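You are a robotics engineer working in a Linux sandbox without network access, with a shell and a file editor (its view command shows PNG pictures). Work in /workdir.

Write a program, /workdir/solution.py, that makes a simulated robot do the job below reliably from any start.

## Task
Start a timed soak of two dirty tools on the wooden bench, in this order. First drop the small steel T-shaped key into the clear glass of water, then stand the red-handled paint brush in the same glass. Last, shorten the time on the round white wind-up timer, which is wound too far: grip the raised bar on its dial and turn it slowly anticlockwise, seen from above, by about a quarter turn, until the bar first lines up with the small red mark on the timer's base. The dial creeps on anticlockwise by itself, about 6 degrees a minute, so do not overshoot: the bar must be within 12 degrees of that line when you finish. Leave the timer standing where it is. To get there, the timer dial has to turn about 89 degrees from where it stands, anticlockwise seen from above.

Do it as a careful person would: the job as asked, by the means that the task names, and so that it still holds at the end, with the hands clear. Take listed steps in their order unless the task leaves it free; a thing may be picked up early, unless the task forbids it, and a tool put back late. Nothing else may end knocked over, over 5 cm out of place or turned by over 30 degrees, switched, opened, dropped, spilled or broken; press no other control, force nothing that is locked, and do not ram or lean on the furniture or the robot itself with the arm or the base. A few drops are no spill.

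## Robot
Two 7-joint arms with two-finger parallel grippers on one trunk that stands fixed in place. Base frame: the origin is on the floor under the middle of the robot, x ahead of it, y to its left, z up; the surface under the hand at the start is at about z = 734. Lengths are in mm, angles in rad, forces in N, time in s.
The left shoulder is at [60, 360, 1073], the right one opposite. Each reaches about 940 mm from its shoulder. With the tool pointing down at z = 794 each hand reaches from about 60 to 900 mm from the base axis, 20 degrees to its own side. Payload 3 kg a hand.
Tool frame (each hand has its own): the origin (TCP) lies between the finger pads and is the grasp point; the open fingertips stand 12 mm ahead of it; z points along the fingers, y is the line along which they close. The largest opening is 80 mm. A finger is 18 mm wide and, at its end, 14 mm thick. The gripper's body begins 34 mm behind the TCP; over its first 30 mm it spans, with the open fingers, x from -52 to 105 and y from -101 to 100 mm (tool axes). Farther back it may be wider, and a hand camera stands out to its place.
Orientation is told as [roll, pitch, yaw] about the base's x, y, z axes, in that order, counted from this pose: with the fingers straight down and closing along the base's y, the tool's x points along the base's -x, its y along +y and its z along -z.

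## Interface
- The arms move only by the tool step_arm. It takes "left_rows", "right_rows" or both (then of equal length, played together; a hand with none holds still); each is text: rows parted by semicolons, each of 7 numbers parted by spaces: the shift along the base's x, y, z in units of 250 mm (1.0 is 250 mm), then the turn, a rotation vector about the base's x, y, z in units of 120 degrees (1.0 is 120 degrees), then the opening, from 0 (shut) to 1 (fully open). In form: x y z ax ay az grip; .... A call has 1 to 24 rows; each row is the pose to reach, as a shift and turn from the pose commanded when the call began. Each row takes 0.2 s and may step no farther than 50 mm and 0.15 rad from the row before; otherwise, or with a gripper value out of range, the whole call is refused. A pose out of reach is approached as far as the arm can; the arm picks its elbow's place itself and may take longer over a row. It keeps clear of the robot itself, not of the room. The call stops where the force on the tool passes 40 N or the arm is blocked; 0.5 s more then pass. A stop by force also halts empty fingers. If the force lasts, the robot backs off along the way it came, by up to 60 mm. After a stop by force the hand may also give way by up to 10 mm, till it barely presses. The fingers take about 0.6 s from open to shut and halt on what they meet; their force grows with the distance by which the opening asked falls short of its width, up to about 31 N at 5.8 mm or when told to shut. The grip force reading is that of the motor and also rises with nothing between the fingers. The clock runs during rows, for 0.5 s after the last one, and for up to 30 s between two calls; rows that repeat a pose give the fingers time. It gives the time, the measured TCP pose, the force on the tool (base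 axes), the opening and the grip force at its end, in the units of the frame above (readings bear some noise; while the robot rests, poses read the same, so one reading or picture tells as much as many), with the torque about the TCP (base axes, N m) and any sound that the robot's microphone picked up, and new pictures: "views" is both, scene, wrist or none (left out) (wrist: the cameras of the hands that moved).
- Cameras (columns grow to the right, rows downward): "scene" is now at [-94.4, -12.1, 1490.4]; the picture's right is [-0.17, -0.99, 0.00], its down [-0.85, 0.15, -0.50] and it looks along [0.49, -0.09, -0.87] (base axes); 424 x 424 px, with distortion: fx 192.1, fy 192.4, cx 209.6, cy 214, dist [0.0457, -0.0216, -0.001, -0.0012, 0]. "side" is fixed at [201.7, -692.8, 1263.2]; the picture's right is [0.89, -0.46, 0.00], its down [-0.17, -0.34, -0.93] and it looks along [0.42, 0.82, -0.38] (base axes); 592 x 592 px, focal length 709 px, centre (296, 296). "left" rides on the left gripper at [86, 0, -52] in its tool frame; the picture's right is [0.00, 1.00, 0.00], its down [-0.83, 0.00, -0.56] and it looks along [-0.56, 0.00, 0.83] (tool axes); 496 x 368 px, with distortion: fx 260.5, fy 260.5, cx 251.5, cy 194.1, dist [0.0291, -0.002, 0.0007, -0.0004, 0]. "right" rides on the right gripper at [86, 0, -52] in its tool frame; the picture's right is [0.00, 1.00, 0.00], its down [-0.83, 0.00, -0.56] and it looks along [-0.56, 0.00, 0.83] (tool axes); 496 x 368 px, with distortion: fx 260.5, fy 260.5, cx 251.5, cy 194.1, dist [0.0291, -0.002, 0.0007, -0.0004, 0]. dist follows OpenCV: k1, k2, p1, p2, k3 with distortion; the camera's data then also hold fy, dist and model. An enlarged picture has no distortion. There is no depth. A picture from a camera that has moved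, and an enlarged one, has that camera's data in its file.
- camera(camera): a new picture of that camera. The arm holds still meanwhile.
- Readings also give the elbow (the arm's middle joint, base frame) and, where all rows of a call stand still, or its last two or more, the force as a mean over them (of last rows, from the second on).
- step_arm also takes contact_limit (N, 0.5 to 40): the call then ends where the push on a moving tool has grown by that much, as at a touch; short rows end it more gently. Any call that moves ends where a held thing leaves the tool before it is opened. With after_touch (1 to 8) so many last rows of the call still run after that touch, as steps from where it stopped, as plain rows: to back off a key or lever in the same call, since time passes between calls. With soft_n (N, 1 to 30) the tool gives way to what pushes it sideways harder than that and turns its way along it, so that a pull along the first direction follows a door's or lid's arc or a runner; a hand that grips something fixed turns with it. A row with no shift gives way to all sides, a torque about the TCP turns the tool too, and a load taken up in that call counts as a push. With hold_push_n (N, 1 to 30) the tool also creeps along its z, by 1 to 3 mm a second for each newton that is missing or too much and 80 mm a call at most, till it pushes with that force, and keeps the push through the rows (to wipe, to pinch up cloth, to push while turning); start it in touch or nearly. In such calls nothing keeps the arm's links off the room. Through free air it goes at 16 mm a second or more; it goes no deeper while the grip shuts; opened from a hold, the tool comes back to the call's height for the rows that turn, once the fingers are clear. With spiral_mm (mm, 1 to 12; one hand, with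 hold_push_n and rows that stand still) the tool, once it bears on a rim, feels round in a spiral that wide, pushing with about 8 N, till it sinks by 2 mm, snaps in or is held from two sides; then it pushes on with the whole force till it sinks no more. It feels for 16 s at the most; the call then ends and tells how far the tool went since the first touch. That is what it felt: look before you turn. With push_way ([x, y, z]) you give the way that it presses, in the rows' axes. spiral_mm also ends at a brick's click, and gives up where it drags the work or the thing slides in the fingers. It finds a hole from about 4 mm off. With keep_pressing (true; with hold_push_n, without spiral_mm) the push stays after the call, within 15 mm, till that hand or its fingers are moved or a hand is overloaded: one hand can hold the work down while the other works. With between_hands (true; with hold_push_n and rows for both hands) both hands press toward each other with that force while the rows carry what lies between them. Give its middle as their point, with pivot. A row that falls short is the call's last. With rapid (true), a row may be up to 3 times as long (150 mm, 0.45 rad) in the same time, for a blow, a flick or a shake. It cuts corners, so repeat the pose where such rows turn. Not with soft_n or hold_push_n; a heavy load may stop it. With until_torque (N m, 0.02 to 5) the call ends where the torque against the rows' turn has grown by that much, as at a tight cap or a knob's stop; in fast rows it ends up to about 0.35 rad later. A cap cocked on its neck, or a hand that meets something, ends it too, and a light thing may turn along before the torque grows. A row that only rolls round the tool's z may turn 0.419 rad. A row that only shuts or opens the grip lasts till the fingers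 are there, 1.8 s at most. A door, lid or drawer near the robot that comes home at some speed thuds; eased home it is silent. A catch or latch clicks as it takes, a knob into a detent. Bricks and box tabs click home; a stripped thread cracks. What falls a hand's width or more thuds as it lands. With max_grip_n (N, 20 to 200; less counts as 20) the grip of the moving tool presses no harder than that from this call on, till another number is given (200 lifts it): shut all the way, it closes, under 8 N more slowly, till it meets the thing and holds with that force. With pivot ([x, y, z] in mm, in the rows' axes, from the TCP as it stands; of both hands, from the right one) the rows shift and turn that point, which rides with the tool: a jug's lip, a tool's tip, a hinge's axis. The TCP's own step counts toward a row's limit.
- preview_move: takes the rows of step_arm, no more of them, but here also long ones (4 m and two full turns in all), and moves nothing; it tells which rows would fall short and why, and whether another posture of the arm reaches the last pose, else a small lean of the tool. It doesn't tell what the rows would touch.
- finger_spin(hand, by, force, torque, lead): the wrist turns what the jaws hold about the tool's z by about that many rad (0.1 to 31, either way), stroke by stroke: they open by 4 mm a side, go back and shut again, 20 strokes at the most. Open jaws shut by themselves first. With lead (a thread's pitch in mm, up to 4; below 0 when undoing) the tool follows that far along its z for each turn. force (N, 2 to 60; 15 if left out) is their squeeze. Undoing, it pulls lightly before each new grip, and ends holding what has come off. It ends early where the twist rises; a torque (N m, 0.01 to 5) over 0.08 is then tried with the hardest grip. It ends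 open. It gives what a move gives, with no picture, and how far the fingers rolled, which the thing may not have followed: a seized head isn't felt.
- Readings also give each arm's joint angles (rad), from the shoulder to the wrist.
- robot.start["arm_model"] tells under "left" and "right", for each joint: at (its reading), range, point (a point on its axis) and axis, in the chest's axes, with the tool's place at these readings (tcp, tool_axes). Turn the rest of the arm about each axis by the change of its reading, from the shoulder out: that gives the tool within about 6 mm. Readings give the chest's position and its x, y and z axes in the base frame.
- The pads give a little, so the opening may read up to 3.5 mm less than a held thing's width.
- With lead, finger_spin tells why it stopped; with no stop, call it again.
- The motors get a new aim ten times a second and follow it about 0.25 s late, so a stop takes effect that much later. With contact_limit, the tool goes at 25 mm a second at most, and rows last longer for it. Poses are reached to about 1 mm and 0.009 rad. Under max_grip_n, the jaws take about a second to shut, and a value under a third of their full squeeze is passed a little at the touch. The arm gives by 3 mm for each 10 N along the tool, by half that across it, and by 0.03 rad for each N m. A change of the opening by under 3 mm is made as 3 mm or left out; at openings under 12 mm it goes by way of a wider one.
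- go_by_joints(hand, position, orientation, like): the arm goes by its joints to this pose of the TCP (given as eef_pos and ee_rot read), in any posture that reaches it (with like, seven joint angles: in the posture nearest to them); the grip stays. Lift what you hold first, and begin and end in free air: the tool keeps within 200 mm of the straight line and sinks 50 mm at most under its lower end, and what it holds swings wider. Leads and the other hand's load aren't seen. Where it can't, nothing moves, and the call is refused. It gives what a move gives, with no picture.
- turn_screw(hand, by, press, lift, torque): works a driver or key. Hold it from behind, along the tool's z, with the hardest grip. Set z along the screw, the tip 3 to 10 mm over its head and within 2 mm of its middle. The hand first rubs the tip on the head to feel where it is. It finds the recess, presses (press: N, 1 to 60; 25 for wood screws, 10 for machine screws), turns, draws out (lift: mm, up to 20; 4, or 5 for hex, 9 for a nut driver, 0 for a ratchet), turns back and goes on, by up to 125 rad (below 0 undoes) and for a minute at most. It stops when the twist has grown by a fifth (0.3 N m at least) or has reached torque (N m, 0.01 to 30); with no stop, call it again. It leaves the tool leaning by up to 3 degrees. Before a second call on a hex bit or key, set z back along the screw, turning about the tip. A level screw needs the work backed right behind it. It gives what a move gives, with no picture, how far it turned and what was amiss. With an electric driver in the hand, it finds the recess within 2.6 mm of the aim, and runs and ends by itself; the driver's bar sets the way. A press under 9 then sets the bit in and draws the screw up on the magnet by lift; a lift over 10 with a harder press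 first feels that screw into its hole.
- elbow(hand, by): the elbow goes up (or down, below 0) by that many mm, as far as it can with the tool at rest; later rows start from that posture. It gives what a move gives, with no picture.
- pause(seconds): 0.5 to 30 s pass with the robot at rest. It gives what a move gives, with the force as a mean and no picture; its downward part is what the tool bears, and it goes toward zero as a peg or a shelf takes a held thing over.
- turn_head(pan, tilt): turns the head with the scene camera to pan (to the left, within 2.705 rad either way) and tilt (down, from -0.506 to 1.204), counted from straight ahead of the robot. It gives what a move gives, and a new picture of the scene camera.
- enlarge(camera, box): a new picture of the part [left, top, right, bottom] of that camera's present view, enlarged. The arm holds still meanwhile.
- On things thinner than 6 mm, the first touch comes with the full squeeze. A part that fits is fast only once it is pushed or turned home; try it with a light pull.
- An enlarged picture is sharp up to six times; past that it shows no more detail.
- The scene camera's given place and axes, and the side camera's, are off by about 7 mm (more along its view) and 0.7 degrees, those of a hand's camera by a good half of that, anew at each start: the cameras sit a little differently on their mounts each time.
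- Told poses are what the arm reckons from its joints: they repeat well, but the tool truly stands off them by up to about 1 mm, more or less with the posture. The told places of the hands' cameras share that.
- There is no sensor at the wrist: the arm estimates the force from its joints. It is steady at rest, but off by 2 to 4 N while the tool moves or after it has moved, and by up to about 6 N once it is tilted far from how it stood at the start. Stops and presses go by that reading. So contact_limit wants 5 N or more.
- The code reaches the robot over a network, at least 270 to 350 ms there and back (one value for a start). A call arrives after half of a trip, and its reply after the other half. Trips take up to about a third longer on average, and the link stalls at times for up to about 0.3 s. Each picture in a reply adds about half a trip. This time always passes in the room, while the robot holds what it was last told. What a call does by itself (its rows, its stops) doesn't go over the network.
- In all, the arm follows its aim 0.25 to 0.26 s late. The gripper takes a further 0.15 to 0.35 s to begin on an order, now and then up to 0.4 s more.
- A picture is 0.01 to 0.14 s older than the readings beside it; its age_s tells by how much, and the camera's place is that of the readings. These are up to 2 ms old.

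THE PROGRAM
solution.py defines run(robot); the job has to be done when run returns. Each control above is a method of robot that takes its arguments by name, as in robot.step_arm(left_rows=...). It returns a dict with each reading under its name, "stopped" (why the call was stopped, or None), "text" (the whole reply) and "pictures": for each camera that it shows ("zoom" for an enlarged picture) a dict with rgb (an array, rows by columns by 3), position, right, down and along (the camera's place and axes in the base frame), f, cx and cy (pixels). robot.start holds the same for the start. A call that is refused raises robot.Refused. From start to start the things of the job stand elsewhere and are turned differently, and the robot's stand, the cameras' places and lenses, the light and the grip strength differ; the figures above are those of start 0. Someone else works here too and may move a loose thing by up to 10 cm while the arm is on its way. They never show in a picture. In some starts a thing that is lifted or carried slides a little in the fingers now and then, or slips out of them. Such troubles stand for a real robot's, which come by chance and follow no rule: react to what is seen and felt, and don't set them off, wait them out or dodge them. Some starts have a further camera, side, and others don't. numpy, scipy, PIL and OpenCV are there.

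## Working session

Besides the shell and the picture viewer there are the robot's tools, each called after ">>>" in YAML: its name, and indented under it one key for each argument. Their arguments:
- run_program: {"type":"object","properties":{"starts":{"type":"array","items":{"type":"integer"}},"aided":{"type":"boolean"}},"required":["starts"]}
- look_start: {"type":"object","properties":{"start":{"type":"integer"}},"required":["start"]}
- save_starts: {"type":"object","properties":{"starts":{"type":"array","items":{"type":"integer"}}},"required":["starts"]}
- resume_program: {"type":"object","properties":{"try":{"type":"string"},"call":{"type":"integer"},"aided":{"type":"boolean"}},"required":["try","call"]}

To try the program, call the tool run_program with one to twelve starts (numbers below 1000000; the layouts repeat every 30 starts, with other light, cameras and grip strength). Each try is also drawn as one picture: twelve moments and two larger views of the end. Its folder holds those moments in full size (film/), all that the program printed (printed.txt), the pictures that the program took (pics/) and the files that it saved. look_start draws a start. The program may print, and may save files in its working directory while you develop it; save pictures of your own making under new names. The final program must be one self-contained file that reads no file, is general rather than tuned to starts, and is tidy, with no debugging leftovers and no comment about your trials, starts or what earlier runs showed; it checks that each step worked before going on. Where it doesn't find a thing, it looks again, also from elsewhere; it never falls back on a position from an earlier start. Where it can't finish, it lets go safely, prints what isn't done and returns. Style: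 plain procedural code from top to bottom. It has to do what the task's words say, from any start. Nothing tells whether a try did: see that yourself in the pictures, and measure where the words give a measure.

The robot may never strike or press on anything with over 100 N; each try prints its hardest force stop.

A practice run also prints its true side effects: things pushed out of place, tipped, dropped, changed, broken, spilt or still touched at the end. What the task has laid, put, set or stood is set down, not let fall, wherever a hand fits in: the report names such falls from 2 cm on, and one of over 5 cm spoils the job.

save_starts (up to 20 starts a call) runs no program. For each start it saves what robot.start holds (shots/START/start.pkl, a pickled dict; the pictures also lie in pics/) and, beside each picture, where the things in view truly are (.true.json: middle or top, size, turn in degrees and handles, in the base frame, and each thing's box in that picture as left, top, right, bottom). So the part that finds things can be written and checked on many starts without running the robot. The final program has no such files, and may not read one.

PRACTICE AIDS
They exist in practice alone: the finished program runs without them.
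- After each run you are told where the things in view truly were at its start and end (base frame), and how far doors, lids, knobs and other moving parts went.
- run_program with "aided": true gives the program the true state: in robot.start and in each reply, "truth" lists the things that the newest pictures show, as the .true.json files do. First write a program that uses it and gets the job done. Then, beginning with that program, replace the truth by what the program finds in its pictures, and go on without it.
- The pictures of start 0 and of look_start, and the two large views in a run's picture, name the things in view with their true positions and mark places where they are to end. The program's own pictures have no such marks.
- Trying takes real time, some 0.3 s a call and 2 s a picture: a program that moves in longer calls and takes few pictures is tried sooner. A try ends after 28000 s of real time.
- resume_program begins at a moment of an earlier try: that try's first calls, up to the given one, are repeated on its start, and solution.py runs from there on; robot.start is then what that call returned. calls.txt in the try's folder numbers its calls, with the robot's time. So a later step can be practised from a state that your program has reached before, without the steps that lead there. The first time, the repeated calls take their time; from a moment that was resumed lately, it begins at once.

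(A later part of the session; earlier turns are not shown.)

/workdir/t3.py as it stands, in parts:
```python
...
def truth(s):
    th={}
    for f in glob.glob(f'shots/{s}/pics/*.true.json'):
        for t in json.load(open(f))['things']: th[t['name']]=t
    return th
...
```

```bash
cd /workdir; ls -la; wc -l *.py; cat kit.py
```

```text
total 128
drwxr-xr-x  7 agent agent 4096 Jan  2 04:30 .
drwxr-xr-x 22 root  root  4096 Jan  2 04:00 ..
-rw-r--r--  1 agent agent 1408 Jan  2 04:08 e1.py
-rw-r--r--  1 agent agent 1066 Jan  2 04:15 e2.py
-rw-r--r--  1 agent agent  767 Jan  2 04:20 e3.py
-rw-r--r--  1 agent agent 1115 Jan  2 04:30 e4.py
-rw-r--r--  1 agent agent  931 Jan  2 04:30 e5.py
-rw-r--r--  1 agent agent 1259 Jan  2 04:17 hv.py
-rw-r--r--  1 agent agent 3763 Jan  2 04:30 kit.py
-rw-r--r--  1 agent agent  605 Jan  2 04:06 mont.py
-rw-r--r--  1 agent agent 4359 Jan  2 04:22 p1.py
-rw-r--r--  1 agent agent  941 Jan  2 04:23 p2.py
-rw-r--r--  1 agent agent 7089 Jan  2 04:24 per.py
-rw-r--r--  1 agent agent 3639 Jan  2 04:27 per2.py
drwxr-xr-x  2 agent agent 4096 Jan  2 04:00 pics
-rw-r--r--  1 agent agent 3342 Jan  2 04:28 plan.py
drwxr-xr-x 10 agent agent 4096 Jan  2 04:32 runs
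drwxr-xr-x 32 agent agent 4096 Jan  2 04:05 shots
-rw-r--r--  1 agent agent 4694 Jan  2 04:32 solution.py
drwxr-xr-x  3 agent agent 4096 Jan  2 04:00 start0
-rw-r--r--  1 agent agent  754 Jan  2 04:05 summ.py
-rw-r--r--  1 agent agent  726 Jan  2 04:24 t1.py
-rw-r--r--  1 agent agent 1067 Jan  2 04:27 t2.py
-rw-r--r--  1 agent agent 1162 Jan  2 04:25 t3.py
-rw-r--r--  1 agent agent 1090 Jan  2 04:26 t4.py
-rw-r--r--  1 agent agent 2283 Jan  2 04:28 t5.py
-rw-r--r--  1 agent agent  822 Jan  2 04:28 t6.py
-rw-r--r--  1 agent agent 1097 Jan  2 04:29 t7.py
drwxr-xr-x  2 agent agent 4096 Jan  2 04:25 view
   36 e1.py
   26 e2.py
   14 e3.py
   20 e4.py
   16 e5.py
   22 hv.py
   61 kit.py
   11 mont.py
   74 p1.py
   21 p2.py
  137 per.py
   80 per2.py
   59 plan.py
   77 solution.py
   12 summ.py
   17 t1.py
   22 t2.py
   22 t3.py
   18 t4.py
   34 t5.py
   12 t6.py
   17 t7.py
  808 total
import numpy as np, cv2, pickle
from scipy.spatial.transform import Rotation as Rot
R0=np.diag([-1.,1,-1])
def pose(r,h):
    return np.array(r[h+'_eef_pos'],float), Rot.from_euler('xyz',r[h+'_ee_rot']).as_matrix()@R0
def ori(yaw=0,pitch=0,roll=0):
    # degrees; pitch>0 = fingers point forward (away from the camera side)
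    return Rot.from_euler('z',yaw,degrees=True).as_matrix()@Rot.from_euler('y',-pitch,degrees=True).as_matrix()@Rot.from_euler('x',roll,degrees=True).as_matrix()@R0
class K:
    def __init__(s,robot):
        s.robot=robot; s.r=robot.start; s.grip={h:min(1,s.r[h+'_gripper_width']/80) for h in('left','right')}; s.log=[]
    def move(s,h,p=None,R=None,g=None,step=45,astep=0.14,**kw):
        p0,Q0=pose(s.r,h)
        p=p0 if p is None else np.array(p,float); R=Q0 if R is None else R
        if g is not None: s.grip[h]=g/80
        rv=Rot.from_matrix(R@Q0.T).as_rotvec()
        n=int(max(1,np.ceil(np.linalg.norm(p-p0)/step),np.ceil(np.linalg.norm(rv)/astep)))
        if n>24:
            s.move(h,(p+p0)/2,Rot.from_rotvec(rv/2).as_matrix()@Q0,step=step,astep=astep); return s.move(h,p,R,step=step,astep=astep,**kw)
        rows=';'.join(' '.join('%.5f'%v for v in [*((p-p0)*k/n/250),*(rv*k/n/(2*np.pi/3)),s.grip[h]]) for k in range(1,n+1))
        s.r=s.robot.step_arm(**{h+'_rows':rows},**kw)
        p1,Q1=pose(s.r,h)
        print('move',h,'t',s.r['t'],p.round(1),'err',(p1-p).round(1),round(np.linalg.norm(Rot.from_matrix(R@Q1.T).as_rotvec()),3),'F',s.r[h+'_contact_force'],'w',s.r[h+'_gripper_width'],s.r['stopped'])
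        return s.r
    def pic(s,c,box=None,tag=''):
        r=s.robot.camera(camera=c) if box is None else s.robot.enlarge(camera=c,box=[int(b) for b in box])
        p=dict(list(r['pictures'].values())[0]); p['tag']=tag; p['cam']=c; p['poses']={h:pose(s.r,h) for h in('left','right')}; p['truth']=r.get('truth')
        s.log.append(p); s.last=r
        return p
    def save(s): pickle.dump(s.log,open('log.pkl','wb'))
def proj(c,P):
    d=np.asarray(P,float)-c['position']; z=d@c['along']; x=d@c['right']/z; y=d@c['down']/z
    if c.get('dist') is not None:
        k1,k2,p1,p2,k3=c['dist']; r2=x*x+y*y; g=1+k1*r2+k2*r2*r2+k3*r2**3
        x,y=x*g+2*p1*x*y+p2*(r2+2*x*x), y*g+p1*(r2+2*y*y)+2*p2*x*y
    return np.stack([c['f']*x+c['cx'],c.get('fy',c['f'])*y+c['cy']],-1)
def st2R(sw,tw):
    return Rot.from_rotvec([sw[0],sw[1],0]).as_matrix()@Rot.from_euler('z',tw).as_matrix()@R0
def R2st(R,h):
    z=R[:,2]; ax=np.cross([0,0,-1],z); s=np.linalg.norm(ax); sw=ax/max(s,1e-9)*np.arctan2(s,-z[2])
    Q=Rot.from_rotvec(-sw).as_matrix()@R@R0; tw=np.arctan2(Q[1,0],Q[0,0])
    mid=np.radians(80)*(1 if h=='right' else -1)
    return sw[:2],(tw-mid+np.pi)%(2*np.pi)-np.pi+mid
def go(k,h,p,R,g=None,step=45,astep=0.13,**kw):
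    p0,Q0=pose(k.r,h); p=np.array(p,float)
    if g is not None: k.grip[h]=g/80
    s0,t0=R2st(Q0,h); s1,t1=R2st(R,h)
    n=int(max(1,np.ceil(np.linalg.norm(p-p0)/step),np.ceil(np.hypot(np.linalg.norm(s1-s0),t1-t0)/astep)))
    P=[(p0+(p-p0)*i/n,st2R(s0+(s1-s0)*i/n,t0+(t1-t0)*i/n)) for i in range(1,n+1)]
    for a in range(0,n,21):
        p0,Q0=pose(k.r,h)
        rows=';'.join(' '.join('%.5f'%v for v in [*((q-p0)/250),*(Rot.from_matrix(Q@Q0.T).as_rotvec()/(2*np.pi/3)),k.grip[h]]) for q,Q in P[a:a+21])
        k.r=k.robot.step_arm(**{h+'_rows':rows},**kw)
        if k.r['stopped']: break
    p1,Q1=pose(k.r,h)
    if k.r['stopped'] or np.linalg.norm(p1-p)>3: print('go',h,p.round(1),'err',(p1-p).round(1),'F',k.r[h+'_contact_force'],k.r['stopped'])
    return k.r
def tr(k,names,cam='scene'):
    r=k.robot.camera(camera=cam)
    for t in r['truth']:
        if any(n in t['name'] for n in names): print('   ',t['name'],t['centre'],t.get('yaw'),t.get('tilt'),t.get('now') or '')
```

```bash
cd /workdir; cat per.py; cat per2.py
```

```text
import numpy as np, cv2
from scipy import ndimage as ndi
from scipy.optimize import least_squares
from scipy.spatial.transform import Rotation as Rot

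PAD_MIDDLE = np.array([-1.5, 45.9, 3.0])   # where an open finger's pad is centred, as its camera sees it


def make_view(picture, hand, tcp, tool):
    """A pinhole view of a hand camera's picture, with the open fingers masked out."""
    K = np.array([[picture["f"], 0, picture["cx"]], [0, picture.get("fy", picture["f"]), picture["cy"]], [0, 0, 1.0]])
    rgb = np.ascontiguousarray(picture["rgb"])
    mask = np.full(rgb.shape[:2], 255, np.uint8)
    if picture.get("dist") is not None:
        dist = np.array(picture["dist"], float)
        maps = cv2.initUndistortRectifyMap(K, dist, None, K, rgb.shape[1::-1], cv2.CV_32FC1)
        rgb = cv2.remap(rgb, *maps, cv2.INTER_CUBIC, borderMode=cv2.BORDER_REPLICATE)
        mask = cv2.remap(mask, *maps, cv2.INTER_NEAREST)
    row, col = np.mgrid[:rgb.shape[0], :rgb.shape[1]]
    a, b = np.abs(col - K[0, 2]) / K[0, 0], (row - K[1, 2]) / K[1, 1]
    mask[(b > 0.25) & (a > 0.29) & (b > 0.25 + 0.8 * (a - 0.68))] = 0
    u, _, w = np.linalg.svd(np.stack([picture["right"], picture["down"], picture["along"]], 1))
    told = (np.array(picture["position"], float), u @ w)
    return {"rgb": rgb, "mask": mask, "K": K, "told": told, "p": told[0], "R": told[1], "hand": hand, "tool": (tcp, tool)}


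def project(view, points):
    q = (np.asarray(points, float) - view["p"]) @ view["R"] @ view["K"].T
    return q[..., :2] / np.maximum(q[..., 2:], 1.0)


def camera_rays(view, pixels):
    pixels = np.asarray(pixels, float)
    return np.concatenate([pixels, np.ones_like(pixels[..., :1])], -1) @ np.linalg.inv(view["K"]).T


def on_level(view, pixels, z):
    d = camera_rays(view, pixels) @ view["R"].T
    return view["p"] + d * ((z - view["p"][2]) / np.minimum(d[..., 2:], -1e-3))


def make_grid(low, high, step):
    low = np.array(low[:2], float)
    return {"low": low, "step": step, "shape": tuple(int(n) for n in np.ceil((np.array(high[:2]) - low) / step))}


def cell_to_xy(grid, cells):
    return grid["low"] + grid["step"] * np.asarray(cells, float)


def xy_to_cell(grid, xy):
    return (np.asarray(xy, float)[..., :2] - grid["low"]) / grid["step"]


def top_view(view, image, grid, z, mode=cv2.INTER_LINEAR):
    """The image laid on the level z: rows run along the base's x, columns along its y."""
    s = grid["step"]
    H = view["K"] @ view["R"].T @ np.array([[0, s, grid["low"][0] - view["p"][0]], [s, 0, grid["low"][1] - view["p"][1]], [0, 0, z - view["p"][2]]])
    return cv2.warpPerspective(image, H, grid["shape"][::-1], flags=mode | cv2.WARP_INVERSE_MAP)


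def pad_pixels(views):
    """Middles of the two dark finger pads, which stay put while the background changes."""
    bright = np.max([cv2.GaussianBlur(v["rgb"].max(2).astype(np.float32), (0, 0), 0.7) for v in views], 0)
    found = []
    for side in (-1, 1):
        u, w = (views[0]["K"] @ [0.47 * side, 0.45, 1])[:2].astype(int) - 60
        window = bright[w:w + 130, u:u + 120]
        labels, _ = ndi.label(ndi.binary_opening(window < np.percentile(window, [8, 45]).mean(), iterations=2))
        row, col = ndi.center_of_mass(labels == 1 + np.argmax(np.bincount(labels.ravel(), minlength=2)[1:]))
        found.append([u + col, w + row])
    return np.array(found)


def match_views(views, grid, z):
    sift = cv2.SIFT_create(nfeatures=700, contrastThreshold=0.012, edgeThreshold=7, enable_precise_upscale=True)
    for v in views:
        grey = top_view(v, cv2.cvtColor(v["rgb"], cv2.COLOR_RGB2GRAY), grid, z, cv2.INTER_CUBIC)
        grey = (255 * (grey / 255) ** 0.7).astype(np.uint8)
        seen = cv2.erode(top_view(v, v["mask"], grid, z, cv2.INTER_NEAREST), np.ones((15, 15)))
        spots = [cv2.KeyPoint(x, y, size, 0, 0, octave) for x, y, size, octave in
                 sorted({(*k.pt, k.size, k.octave) for k in sift.detect(grey, seen) if k.size < 12})]
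        spots, looks = sift.compute(grey, spots)
        xy = cell_to_xy(grid, [k.pt[::-1] for k in spots])
        v["spots"] = (xy, looks, camera_rays(v, project(v, np.c_[xy, np.full(len(xy), z)])))
    first, second, rays_a, rays_b = [], [], [], []
    for i, (xy_a, looks_a, a) in enumerate(v["spots"] for v in views):
        for j, (xy_b, looks_b, b) in enumerate(v["spots"] for v in views[:i]):
            unlike = (looks_a ** 2).sum(1)[:, None] + (looks_b ** 2).sum(1) - 2 * looks_a @ looks_b.T
            unlike[np.linalg.norm(xy_a[:, None] - xy_b, axis=2) > 45] = 1e6
            best, two = unlike.argmin(1), np.partition(unlike, 1, axis=1)
            good = (two[:, 0] < 0.5 * two[:, 1]) & (two[:, 0] < 260 ** 2) & (unlike.argmin(0)[best] == np.arange(len(best)))
            first += [i] * good.sum()
            second += [j] * good.sum()
            rays_a.append(a[good])
            rays_b.append(b[best[good]])
    return np.array(first), np.array(second), np.vstack(rays_a), np.vstack(rays_b)


def mounted(told, mount):
    return told[0] + told[1] @ mount[:3], told[1] @ Rot.from_rotvec(mount[3:] / 200).as_matrix()


def calibrate(views, z):
    """How each hand's camera truly sits, from matched spots and the finger pads; also the spots' places."""
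    hands = sorted({v["hand"] for v in views})
    middle = np.mean([v["tool"][0] for v in views], 0)
    first, second, rays_a, rays_b = match_views(views, make_grid(middle - [260, 420, 0], middle + [300, 420, 0], 1.0), z)
    owners = [[v for v in views if v["hand"] == hand] for hand in hands]
    pad_rays = [camera_rays(own[0], pad_pixels(own)) for own in owners]

    def meet(x):
        places = [mounted(v["told"], x.reshape(-1, 6)[hands.index(v["hand"])]) for v in views]
        p, R = np.array([q[0] for q in places]), np.array([q[1] for q in places])
        a, b = np.einsum("nij,nj->ni", R[first], rays_a), np.einsum("nij,nj->ni", R[second], rays_b)
        normal, base = np.cross(a, b), p[second] - p[first]
        size = np.linalg.norm(normal, axis=1) + 1e-9
        reach = (np.cross(base, b) * normal).sum(1) / size ** 2
        return (base * normal).sum(1) / size, p[first] + reach[:, None] * a, size

    def pad_errors(x):
        errors = []
        for own, rays, mount in zip(owners, pad_rays, x.reshape(-1, 6)):
            p, R = mounted(own[-1]["told"], mount)
            tcp, tool = own[-1]["tool"]
            pads = (tcp + PAD_MIDDLE * [[1, -1, 1], [1, 1, 1]] @ tool.T - p) @ R
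            errors.append((pads - rays * pads[:, 2:])[:, :2].ravel())
        return np.concatenate(errors)

    x = np.zeros(6 * len(hands))
    spread = np.tile([3, 3, 3, 1.2, 1.2, 1.2], len(hands))
    for scale in (4, 2, 1, 0.6, 0.5, 0.5):
        weight = 1 / (1 + (meet(x)[0] / scale) ** 2)
        pad_weight = 15 / (1 + (pad_errors(x) / (3 * scale)) ** 2) * (scale < 4)
        x = least_squares(lambda q: np.r_[meet(q)[0] * weight, pad_errors(q) * pad_weight, q / spread], x, method="lm", max_nfev=40).x
    gaps, points, size = meet(x)
    return dict(zip(hands, x.reshape(-1, 6))), points[(np.abs(gaps) < 1) & (size > 0.25)]
from per import *


def tones(view):
    """Log brightness, two log colour ratios and the mask, as one image."""
    if "tones" not in view:
        lg = np.log(cv2.GaussianBlur(view["rgb"].astype(np.float32), (0, 0), 0.7) + 12)
        view["tones"] = np.dstack([lg.mean(2), lg[..., 0] - lg[..., 2], lg[..., 0] - lg[..., 1], view["mask"] / np.float32(255)])
    return view["tones"]


def grain(layer):
    """The local pattern of a top view, at even contrast, and where it is seen."""
    seen = cv2.erode((layer[..., 3] > 0.99).astype(np.float32), np.ones((5, 5)))
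    grey = np.ascontiguousarray(layer[..., 0])
    fine = grey - cv2.blur(grey, (5, 5))
    return seen * fine / np.sqrt(cv2.blur(fine * fine, (5, 5)) + 0.012 ** 2), seen


def agreement(views, grid, z):
    patterns, seen = np.array([grain(top_view(v, tones(v), grid, z)) for v in views]).swapaxes(0, 1)
    n = seen.sum(0)
    return cv2.blur((patterns.sum(0) ** 2 - (patterns ** 2).sum(0)) / np.maximum(n * (n - 1), 12), (3, 3))


def smoothest_levels(cost):
    """Semi-global matching: the level of each cell that is cheap and like its neighbours'."""
    total = np.zeros_like(cost)
    for axis in (1, 2):
        lines, sums = np.ascontiguousarray(np.moveaxis(cost, axis, 0)), np.moveaxis(total, axis, 0)
        for order in (range(len(lines)), reversed(range(len(lines)))):
            path = np.zeros_like(lines[0])
            for i in order:
                best = np.minimum(path, 1.0)
                best[1:] = np.minimum(best[1:], path[:-1] + 0.08)
                best[:-1] = np.minimum(best[:-1], path[1:] + 0.08)
                path = lines[i] + best
                path -= path.min(0)
                sums[i] += path
    return total.argmin(0)


def draped(views, grid, heights):
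    """Each view laid on the height map, and the pixels at which it sees the cells."""
    points = np.dstack([cell_to_xy(grid, np.moveaxis(np.indices(grid["shape"]), 0, -1)), heights])
    pixels = [project(v, points).astype(np.float32) for v in views]
    return np.array([cv2.remap(tones(v), uv, None, cv2.INTER_LINEAR) for v, uv in zip(views, pixels)]), pixels


def usual_tone(layers):
    ranked = np.sort(np.where(layers[..., 3:] > 0.99, layers[..., :3], np.float32(99)), 0)
    count = (layers[..., 3:] > 0.99).sum(0)
    return np.take_along_axis(ranked, (count // 2)[None], 0)[0]



def woodiness(view):
    if "wood" not in view:
        ratio = tones(view)[..., 2]
        view["wood"] = ((ratio > 0.115) & (ratio < 0.45) & (view["mask"] > 0)).astype(np.float32)
    return view["wood"]


def level_cost(views, grid, z):
    """How badly the views agree that the level z is a surface, and how many see bare wood through it."""
    layers = np.array([top_view(v, tones(v), grid, z) for v in views])
    patterns, seen = np.array([grain(layer) for layer in layers]).swapaxes(0, 1)
    n = seen.sum(0)
    alike = cv2.blur((patterns.sum(0) ** 2 - (patterns ** 2).sum(0)) / np.maximum(n * (n - 1), 12), (3, 3))
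    tone = layers[..., :3] * seen[..., None]
    off = np.minimum(np.abs(tone - tone.sum(0) / np.maximum(n, 1)[..., None]) @ np.float32([0.6, 1, 1]), 0.5)
    return 1.5 * ((off * seen).sum(0) + 0.9) / (n + 2) - alike, sum(top_view(v, woodiness(v), grid, z) for v in views)


def height_map(views, grid, bench_z):
    levels = bench_z + np.arange(0, 104, 2.0)
    cost, wood = np.array([level_cost(views, grid, z) for z in levels]).swapaxes(0, 1)
    air_below = np.cumsum(np.minimum(wood, 1), 0)
    cost[1:] += 0.4 * np.minimum(wood[1:], 3) + 0.1 * np.clip(air_below[1:] - 8, 0, 10)
    return ndi.median_filter(levels[smoothest_levels(cost)], 3)
```

```bash
cd /workdir; cat plan.py; cat t2.py; cat t3.py; cat e3.py; cat e5.py; ls runs; nproc; free -g
```

```text
from per2 import *
DOWN = np.diag([-1.0, 1.0, -1.0])


def block(low, high, step, top_low=None, top_high=None):
    """Points on a box's surface; with top_low and top_high its far end (least z) has other x and y bounds."""
    low, high = np.array(low, float), np.array(high, float)
    counts = np.maximum(2, np.ceil((high - low) / step).astype(int) + 1)
    f = np.stack(np.meshgrid(*[np.linspace(0, 1, n) for n in counts], indexing="ij"), -1).reshape(-1, 3)
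    f = f[((f == 0) | (f == 1)).any(1)]
    points = low + f * (high - low)
    if top_low is not None:
        far = np.array(top_low) + f[:, :2] * (np.array(top_high) - top_low)
        points[:, :2] += (far - points[:, :2]) * (1 - f[:, 2:])
    return points


def hand_points():
    camera = block([-12.5] * 3, [12.5] * 3, 7) @ Rot.from_euler("y", -34, degrees=True).as_matrix().T + [93, 0, -64]
    stalk = np.linspace([30, 0, -89], [82, 0, -68], 8)
    turn = np.linspace(0, 2 * np.pi, 24, endpoint=False)
    wrist = [np.c_[r * np.cos(turn), r * np.sin(turn), np.full(24, z)] for r, z in ((45, -108), (45, -140), (50, -180), (55, -220), (55, -260))]
    return np.vstack([block([-19, -103, -100], [19, 101, -34], [8, 7, 11], [-33, -103], [33, 101]),
                      block([-52, -17, -81], [-29, 17, -44], 8), camera, stalk, *wrist,
                      block([-8, -111, -125], [8, -100, -80], 15), block([-62, 20, -140], [20, 88, -112], 25)])


def finger_points(opening):
    one = np.vstack([block([-9, 0, -6], [9, 14, 10], [6, 7, 8]), block([-10.5, 4, -23], [10.5, 14, -6], 8, [-10.5, 10], [10.5, 25]),
                     block([-10.5, 10, -34], [10.5, 25, -23], 8)]) + [0, opening / 2, 0]
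    return np.vstack([one, one * [1, -1, 1]])
HAND=hand_points()

def field(heights, grid, bench_z):
    """Distance to the nearest thing that stands out of the bench, on a 3-D grid."""
    levels = bench_z + np.arange(0, 130, grid["step"])
    solid = (heights[..., None] >= levels) & (heights[..., None] > bench_z + 4)
    return (ndi.distance_transform_edt(~solid) * grid["step"] - 0.5 * grid["step"]).astype(np.float32)


def room(scene, points):
    cells = np.round((points - np.float32([*scene["grid"]["low"], scene["z"]])) / scene["grid"]["step"]).astype(np.int32)
    cells = np.clip(cells, 0, np.array(scene["field"].shape, np.int32) - 1)
    things = scene["field"][cells[..., 0], cells[..., 1], cells[..., 2]]
    out = np.hypot(points[..., 0] - scene["glass"][0], points[..., 1] - scene["glass"][1]) - 40
    over = points[..., 2] - scene["z"] - 92
    glass = np.hypot(np.maximum(out, 0), np.maximum(over, 0)) + np.minimum(np.maximum(out, over), 0)
    return np.stack([things.min(-1), glass.min(-1), (scene["wall"] - points[..., 0]).min(-1)],-1)


def reach_left(hand, tcp, tool):
    """How far (mm) the wrist is inside the arm's reach, and how far (rad) its last joint is from a stop."""
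    side = 1 if hand == "left" else -1
    to_wrist = tcp - 207 * tool[..., 2] - [60, 360 * side, 1073]
    z = tool[..., 2]
    across = to_wrist - (to_wrist * z).sum(-1, keepdims=True) * z
    across /= np.linalg.norm(across, axis=-1, keepdims=True)
    turn = side * np.arctan2((across * tool[..., 1]).sum(-1), -(across * tool[..., 0]).sum(-1))
    return 719 - np.linalg.norm(to_wrist - 88 * across, axis=-1), np.abs((-turn + 0.785) % (2 * np.pi) - np.pi) - 0.28
from per2 import *
import pickle,glob,time,sys
from mont import mont
def col(H): return cv2.applyColorMap(np.clip((H-728)*2.4,0,255).astype(np.uint8),cv2.COLORMAP_TURBO)
def pad_colour(v):
    px=[]
    for side in(-1,1):
        u,w=(v['K']@[0.49*side,0.46,1])[:2].astype(int); win=v['rgb'][w-25:w+25,u-25:u+25].reshape(-1,3).astype(float)
        g=win.mean(1); lo,hi=np.percentile(g,[10,50]); px.append(win[(g>=lo)&(g<=hi)])
    return np.vstack(px).mean(0)
def wb(V):
    G={v['hand']:pad_colour(v) for v in V[:2]}
    for v in V: v['rgb']=np.clip(v['rgb']*(G[v['hand']].mean()/G[v['hand']]),0,255).astype(np.uint8)
if __name__=='__main__':
  ims=[]
  for f in sorted(glob.glob('view/005_start*.pkl')):
    V,m,P,T=pickle.load(open(f,'rb')); c=np.array(T['timer dial']['centre']); wb(V)
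    g=make_grid(c+[-200,-130,0],c+[145,400,0],1.5); lev=734+np.arange(0,104,2.)
    H=height_map(V[2:],g,734); H1=height_map(V[2:8],g,734); H2=height_map(V[8:],g,734)
    ims+=[col(H),col(H1),col(H2)]
    pickle.dump((g,H),open(f+'.map','wb'))
  mont(ims,'view/a.png',3,1.25)
from per2 import *
import pickle,json,glob
from mont import mont
def truth(s):
    th={}
    for f in glob.glob(f'shots/{s}/pics/*.true.json'):
        for t in json.load(open(f))['things']: th[t['name']]=t
    return th
if __name__=='__main__':
  rows=[]
  for s in range(30):
    d=pickle.load(open(f'shots/{s}/start.pkl','rb')); T=truth(s); c=np.array(T['timer dial']['centre'])
    for h in('left','right'):
        v=make_view(d['pictures'][h],h,None,None); t=tones(v)
        g=make_grid(c+[-170,-500,0],c+[110,700,0],3); w=top_view(v,t,g,734); w=w[w[...,3]>.99]
        g=make_grid(c+[150,-500,0],c+[300,700,0],3); wl=top_view(v,t,g,734); wl=wl[wl[...,3]>.99]
        u,r=(v['K']@[0.66,0.58,1])[:2].astype(int)
        wood=w[w[:,2]>np.percentile(w[:,2],35)]
        rows.append([*np.percentile(w[:,2],[10,50,90]),*np.median(wood,0)[:3],*(np.median(wl,0)[:3] if len(wl) else [np.nan]*3),v['K'][0,0]])
  np.set_printoptions(precision=2,suppress=True,linewidth=150)
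  print(np.nanpercentile(np.array(rows),[0,10,50,90,100],axis=0))
  r=np.array(rows); print(np.nanpercentile(r[:,5]-r[:,8],[0,10,50,90,100]),np.nanpercentile(r[:,6]-r[:,3],[0,10,50,90,100]))
def run(robot):
    k=K(robot)
    T={t['name']:np.array(t['centre']) for t in robot.start['truth']}
    for h in ('left','right'):
        p=dict(robot.start['pictures'][h]); p.update(tag='start',cam=h,poses={g:pose(k.r,g) for g in('left','right')},truth=robot.start['truth']); k.log.append(p)
    tm=T['timer dial']; br=T['medium red paint brush']
    go(k,'left',[450,380,1050],ori(0))
    for h,sg,C in (('right',1,tm+[-40,85,0]),('left',-1,br+[0,-40,0])):
        for yaw,pitch,r in ((-45,-12,30),(10,5,45),(60,-10,30),(115,-5,40),(170,-22,10),(225,-15,25)):
            y=np.radians(sg*yaw)
            go(k,h,[C[0]-r*np.cos(y),C[1]-r*np.sin(y),950],ori(sg*yaw,pitch))
            k.pic(h,tag='ring')
        go(k,h,[450,-sg*380,1050],ori(sg*150))
    k.save()
def run(robot):
    k=K(robot)
    T={t['name']:np.array(t['centre']) for t in robot.start['truth']}
    a=np.radians(31); d=np.array([np.cos(a),np.sin(a),0]); n=np.array([-d[1],d[0],0]); up=np.array([0,0,1.])
    H=T['medium red paint brush']-97.5*d; H[2]=734
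    N=['brush','glass','bulb','black power','opener','strap']
    h='right'; R=ori(31+17,-12); p=H+24*d+14*up
    go(k,'left',H+[0,400,130],ori(-90,30))
    go(k,h,p+130*up,R,g=27)
    go(k,h,p+20*up,R,step=15); k.pic('left'); k.pic(h)
    go(k,h,p-3*up,R,contact_limit=5); q=pose(k.r,h)[0]; print('touch',q-p)
    go(k,h,q+1*up,R); tr(k,N,'left')
    go(k,h,q+1*up,R,g=0,max_grip_n=200); print(k.r[h+'_gripper_width'],k.r[h+'_grip_force'],k.r[h+'_contact_force']); tr(k,N,'left'); k.pic(h)
    go(k,h,q+20*up,R,step=5); print(k.r[h+'_gripper_width']); tr(k,N,'left')
    go(k,h,q+150*up,R,step=15); print(k.r[h+'_gripper_width']); tr(k,N,'left'); k.pic(h)
    k.save()
003_start0
004_start0
005_start0
005_start1
005_start18
005_start2
006_start0
007_start0
2
               total        used        free      shared  buff/cache   available
Mem:               3           0           3           0           0           3
Swap:              0           0           0
```

View /workdir/start0/pics/000_scene.png

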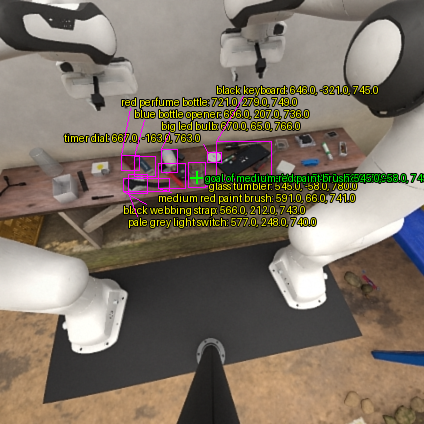

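View /workdir/start0/pics/000_side.png

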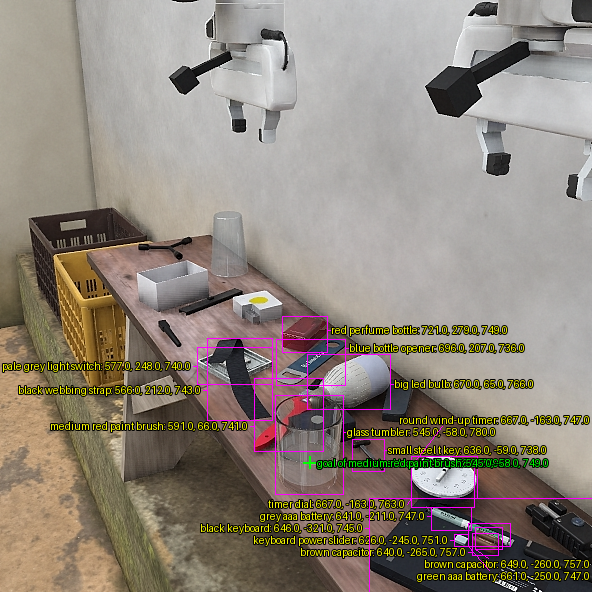

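```bash
cd /workdir; ls runs/007_start0 runs/007_start0/*; cat mont.py; cat t5.py; cat t6.py; cat t1.py; python3 -c "
from t3 import truth
T=truth(0)
for k,v in T.items(): print(k, {a:b for a,b in v.items() if a not in('name','box')})
"
```

```text
runs/007_start0/calls.txt
runs/007_start0/film.png
runs/007_start0/log.pkl
runs/007_start0/printed.txt
runs/007_start0/solution.py

runs/007_start0:
calls.txt
film
film.png
log.pkl
pics
printed.txt
solution.py

runs/007_start0/film:
00_0s.png
01_0s.png
02_6s.png
03_6s.png
04_6s.png
05_11s.png
06_11s.png
07_17s.png
08_17s.png
09_17s.png
10_21s.png
11_21s.png

runs/007_start0/pics:
000_left.json
000_left.png
000_right.json
000_right.png
000_scene.json
000_scene.png
000_side.json
000_side.png
005_left.json
005_left.png
006_right.json
006_right.png
010_left.json
010_left.png
012_left.json
012_left.png
013_right.json
013_right.png
016_left.json
016_left.png
018_left.json
018_left.png
019_right.json
019_right.png
import sys,cv2,numpy as np
def mont(files,out,cols,scale=1.0):
    ims=[cv2.imread(f) if isinstance(f,str) else f for f in files]
    h=max(i.shape[0] for i in ims); w=max(i.shape[1] for i in ims)
    rows=(len(ims)+cols-1)//cols
    M=np.zeros((rows*h,cols*w,3),np.uint8)
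    for k,i in enumerate(ims): M[k//cols*h:k//cols*h+i.shape[0],k%cols*w:k%cols*w+i.shape[1]]=i
    if scale!=1: M=cv2.resize(M,None,fx=scale,fy=scale,interpolation=cv2.INTER_CUBIC if scale>1 else cv2.INTER_AREA)
    cv2.imwrite(out,M)
if __name__=='__main__':
    mont(sys.argv[4:],sys.argv[1],int(sys.argv[2]),float(sys.argv[3]))
from plan import *
from t3 import truth
import pickle,itertools,sys,time
g0,H0=pickle.load(open('view/005_start1.pkl.map','rb')); T1=truth(1)
XY=cell_to_xy(g0,np.moveaxis(np.indices(g0['shape']),0,-1)); H0=H0.copy()
H0[np.linalg.norm(XY-T1['glass tumbler']['centre'][:2],axis=2)<46]=734; H0[XY[...,0]<545]=734; H0[XY[...,0]>825]=734
H0[np.linalg.norm(XY-T1['small steel t key']['centre'][:2],axis=2)<36]=734
H0=np.where(H0>738,ndi.grey_closing(H0,15),H0)
d=np.array([np.cos(np.radians(31)),np.sin(np.radians(31))]); n=np.array([-d[1],d[0]]); rel=XY-(np.array(T1['medium red paint brush']['centre'][:2])-97.5*d)
Hb=H0.copy(); Hb[(np.abs(rel@n)<13)&(rel@d<110)&(H0<754)]=734
Fk=field(H0,g0,734); Fb=field(Hb,g0,734)
def scene(s,F):
    T=truth(s); sh=np.array(T['timer dial']['centre'][:2])-T1['timer dial']['centre'][:2]
    return dict(grid=dict(g0,low=g0['low']+sh),z=734,field=F,glass=T['glass tumbler']['centre'][:2],wall=841+sh[0]),T
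def ev(S,xy,yaw,pitch,op,roll=0):
    R=Rot.from_euler('XYZ'.lower(),np.c_[roll+0*yaw,-pitch,yaw],degrees=True).as_matrix()@DOWN
    b=np.radians(pitch); z=735+4+8*np.cos(b)+5*np.abs(np.sin(b))
    P=np.c_[xy,z]; out=[]
    for a in range(0,len(P),300):
        B=(HAND@R[a:a+300].swapaxes(1,2)+P[a:a+300,None]).astype(np.float32); Fi=(finger_points(op)@R[a:a+300].swapaxes(1,2)+P[a:a+300,None]).astype(np.float32)
        out.append(np.c_[room(S,B),B[...,2].min(1)-734,room(S,Fi).min(1)])
    return np.vstack(out),P,R
if __name__=='__main__':
  np.set_printoptions(precision=0,suppress=True,linewidth=170)
  for s in range(30):
    S,T=scene(s,Fk); k=T['small steel t key']; a=np.radians(k['yaw']); u=np.array([np.cos(a),np.sin(a)]); c=np.array(k['centre'][:2])
    res=[]
    for name,ss,ths,op in (('A',(-5,3,11),range(-40,41,10),26),('B',(0,),(80,90,100),78)):
        C=np.array(list(itertools.product(ss,ths,(0,180),range(-45,46,9))),float)
        E,P,R=ev(S,c+C[:,:1]*u,k['yaw']+C[:,1]+C[:,2],C[:,3],op)
        rc=np.array([np.minimum(reach_left(h,P,R)[0]-15,100*reach_left(h,P,R)[1]) for h in('left','right')])
        sc=np.minimum(E.min(1),12)-0.003*(C[:,1]-(90 if name=='B' else 0))**2-0.003*C[:,3]**2-100*(rc.max(0)<0)
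        i=sc.argmax(); res.append(f'{name} {sc[i]:5.1f} {C[i]} {E[i]} {rc[:,i]}')
    print(s,' | '.join(res))
from t5 import *
np.set_printoptions(precision=0,suppress=True,linewidth=170)
for s in (0,2,5,9,11,15,20,29):
    S,T=scene(s,Fb); k=T['medium red paint brush']; c=np.array(k['centre'][:2])-97.5*d
    C=np.array(list(itertools.product(range(15,100,6),range(-35,36,5),(0,180),range(-45,46,5))),float)
    E,P,R=ev(S,c+C[:,:1]*d,k['yaw']+C[:,1]+C[:,2],C[:,3],34)
    rc=np.array([np.minimum(reach_left(h,P,R)[0]-15,100*reach_left(h,P,R)[1]) for h in('left','right')])
    fw=C[:,3]*np.where(C[:,2]==0,1,-1)
    print(s)
    for nm,pen in (('any',0.003*C[:,1]**2+0.003*C[:,3]**2),('smallth',0.02*C[:,1]**2),('fwd',0.003*C[:,1]**2+100*(fw<20)),('vert',0.003*C[:,1]**2+100*(fw<0)),('max',0)):
        sc=np.minimum(E.min(1),12)-pen-100*(rc.max(0)<0)
        i=sc.argmax(); print(f'  {nm} {sc[i]:5.1f} {C[i]} {E[i]} {rc[:,i]}')
from per import *
import pickle,glob,time,sys
from mont import mont
def load(d):
    L=pickle.load(open(d+'/log.pkl','rb')); V=[make_view(c,c['cam'],*c['poses'][c['cam']]) for c in L]
    m,P=calibrate(V,745)
    for v in V: v['p'],v['R']=mounted(v['told'],m[v['hand']])
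    T={}
    for c in L:
        for t in c['truth'] or []: T[t['name']]=t
    return V,m,P,T
if __name__=='__main__':
  for d in sorted(glob.glob('runs/005_start*')):
    t=time.time(); V,m,P,T=load(d)
    hh,e=np.histogram(P[:,2],np.arange(715,760,.25)); hh=ndi.gaussian_filter1d(hh*1.,3)
    print(d,{h:x.round(1) for h,x in m.items()},len(P),e[hh.argmax()],round(time.time()-t,1))
    pickle.dump((V,m,P,T),open('view/'+d.split('/')[-1]+'.pkl','wb'))
small steel t key {'centre': [636.0, -59.0, 738.0], 'size': [61.0, 26.0, 7.0], 'yaw': 86.0, 'tilt': 0, 'foot_top_z': [734.0, 741.0]}
glass tumbler {'centre': [545.0, -58.0, 780.0], 'size': [80.0, 78.0, 92.0], 'yaw': -90.0, 'tilt': 0, 'foot_top_z': [734.0, 826.0]}
medium red paint brush {'centre': [591.0, 66.0, 741.0], 'size': [195.0, 40.0, 14.0], 'yaw': 31.0, 'tilt': 0, 'foot_top_z': [734.0, 749.0]}
timer dial {'centre': [667.0, -163.0, 763.0], 'handles': [[667.0, -163.0, 768.0]], 'moves': 'turns', 'axis': [0.0, 0.0, -1.0], 'pivot': [667.0, -163.0, 762.0], 'now': 268.8, 'shut_open': [0.0, 330.0]}
black webbing strap {'centre': [566.0, 212.0, 743.0], 'corners': [[607.0, 286.0, 753.0], [576.0, 304.0, 756.0], [534.0, 91.0, 735.0], [564.0, 84.0, 735.0]], 'top_z': 763.0, 'own_corners': [[564.0, 84.0, 735.0], [556.0, 244.0, 747.0], [537.0, 268.0, 741.0], [534.0, 91.0, 735.0]], 'lies_open': 0.88}
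pale grey light switch {'centre': [577.0, 248.0, 740.0], 'size': [86.0, 86.0, 12.0], 'yaw': -73.0, 'tilt': 0, 'foot_top_z': [734.0, 746.0]}
big led bulb {'centre': [670.0, 65.0, 766.0], 'size': [63.0, 63.0, 136.0], 'yaw': -76.0, 'tilt': 90, 'foot_top_z': [730.0, 801.0]}
brown capacitor {'centre': [649.0, -260.0, 757.0], 'size': [29.0, 8.0, 16.0], 'yaw': -63.0, 'tilt': 0, 'foot_top_z': [748.0, 765.0]}
blue bottle opener {'centre': [696.0, 207.0, 736.0], 'size': [176.0, 41.0, 3.0], 'yaw': -150.0, 'tilt': 0, 'foot_top_z': [734.0, 737.0]}
red perfume bottle {'centre': [721.0, 279.0, 749.0], 'size': [89.0, 49.0, 29.0], 'yaw': 35.0, 'tilt': 0, 'foot_top_z': [734.0, 763.0]}
keyboard power slider {'centre': [626.0, -245.0, 751.0], 'handles': [[626.0, -245.0, 751.0]], 'moves': 'slides', 'axis': [0.46, -0.89, 0.0], 'now': 0.0, 'shut_open': [0.0, 5.0]}
green aaa battery {'centre': [661.0, -250.0, 747.0], 'size': [44.0, 10.0, 10.0], 'yaw': -63.0, 'tilt': 0, 'foot_top_z': [742.0, 752.0]}
grey aaa battery {'centre': [641.0, -211.0, 747.0], 'size': [44.0, 10.0, 10.0], 'yaw': -63.0, 'tilt': 0, 'foot_top_z': [742.0, 752.0]}
black keyboard {'centre': [646.0, -321.0, 745.0], 'size': [287.0, 121.0, 22.0], 'yaw': -63.0, 'tilt': 0, 'foot_top_z': [734.0, 756.0]}
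round wind-up timer {'centre': [667.0, -163.0, 747.0], 'size': [72.0, 72.0, 25.0], 'yaw': -63.0, 'tilt': 0, 'foot_top_z': [734.0, 759.0]}
```

```bash
cd /workdir; python3 mont.py view/a.png 3 1 runs/007_start0/pics/005_left.png runs/007_start0/pics/006_right.png runs/007_start0/pics/012_left.png runs/007_start0/pics/013_right.png runs/007_start0/pics/018_left.png runs/007_start0/pics/019_right.png; ls runs/003_start0/pics/*.png; ls runs/005_start0/pics/*.png
```

```text
runs/003_start0/pics/000_left.png
runs/003_start0/pics/000_right.png
runs/003_start0/pics/000_scene.png
runs/003_start0/pics/000_side.png
runs/003_start0/pics/003_right.png
runs/003_start0/pics/004_zoom.png
runs/003_start0/pics/007_right.png
runs/003_start0/pics/008_zoom.png
runs/003_start0/pics/010_right.png
runs/003_start0/pics/011_zoom.png
runs/003_start0/pics/014_right.png
runs/003_start0/pics/015_zoom.png
runs/003_start0/pics/017_right.png
runs/003_start0/pics/018_zoom.png
runs/003_start0/pics/021_right.png
runs/003_start0/pics/022_zoom.png
runs/003_start0/pics/026_left.png
runs/003_start0/pics/027_zoom.png
runs/003_start0/pics/029_left.png
runs/003_start0/pics/030_zoom.png
runs/003_start0/pics/033_left.png
runs/003_start0/pics/034_zoom.png
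runs/003_start0/pics/038_right.png
runs/003_start0/pics/041_right.png
runs/003_start0/pics/044_right.png
runs/005_start0/pics/000_left.png
runs/005_start0/pics/000_right.png
runs/005_start0/pics/000_scene.png
runs/005_start0/pics/000_side.png
runs/005_start0/pics/003_right.png
runs/005_start0/pics/006_right.png
runs/005_start0/pics/009_right.png
runs/005_start0/pics/011_right.png
runs/005_start0/pics/014_right.png
runs/005_start0/pics/016_right.png
runs/005_start0/pics/020_left.png
runs/005_start0/pics/023_left.png
runs/005_start0/pics/025_left.png
runs/005_start0/pics/028_left.png
runs/005_start0/pics/030_left.png
runs/005_start0/pics/033_left.png
```

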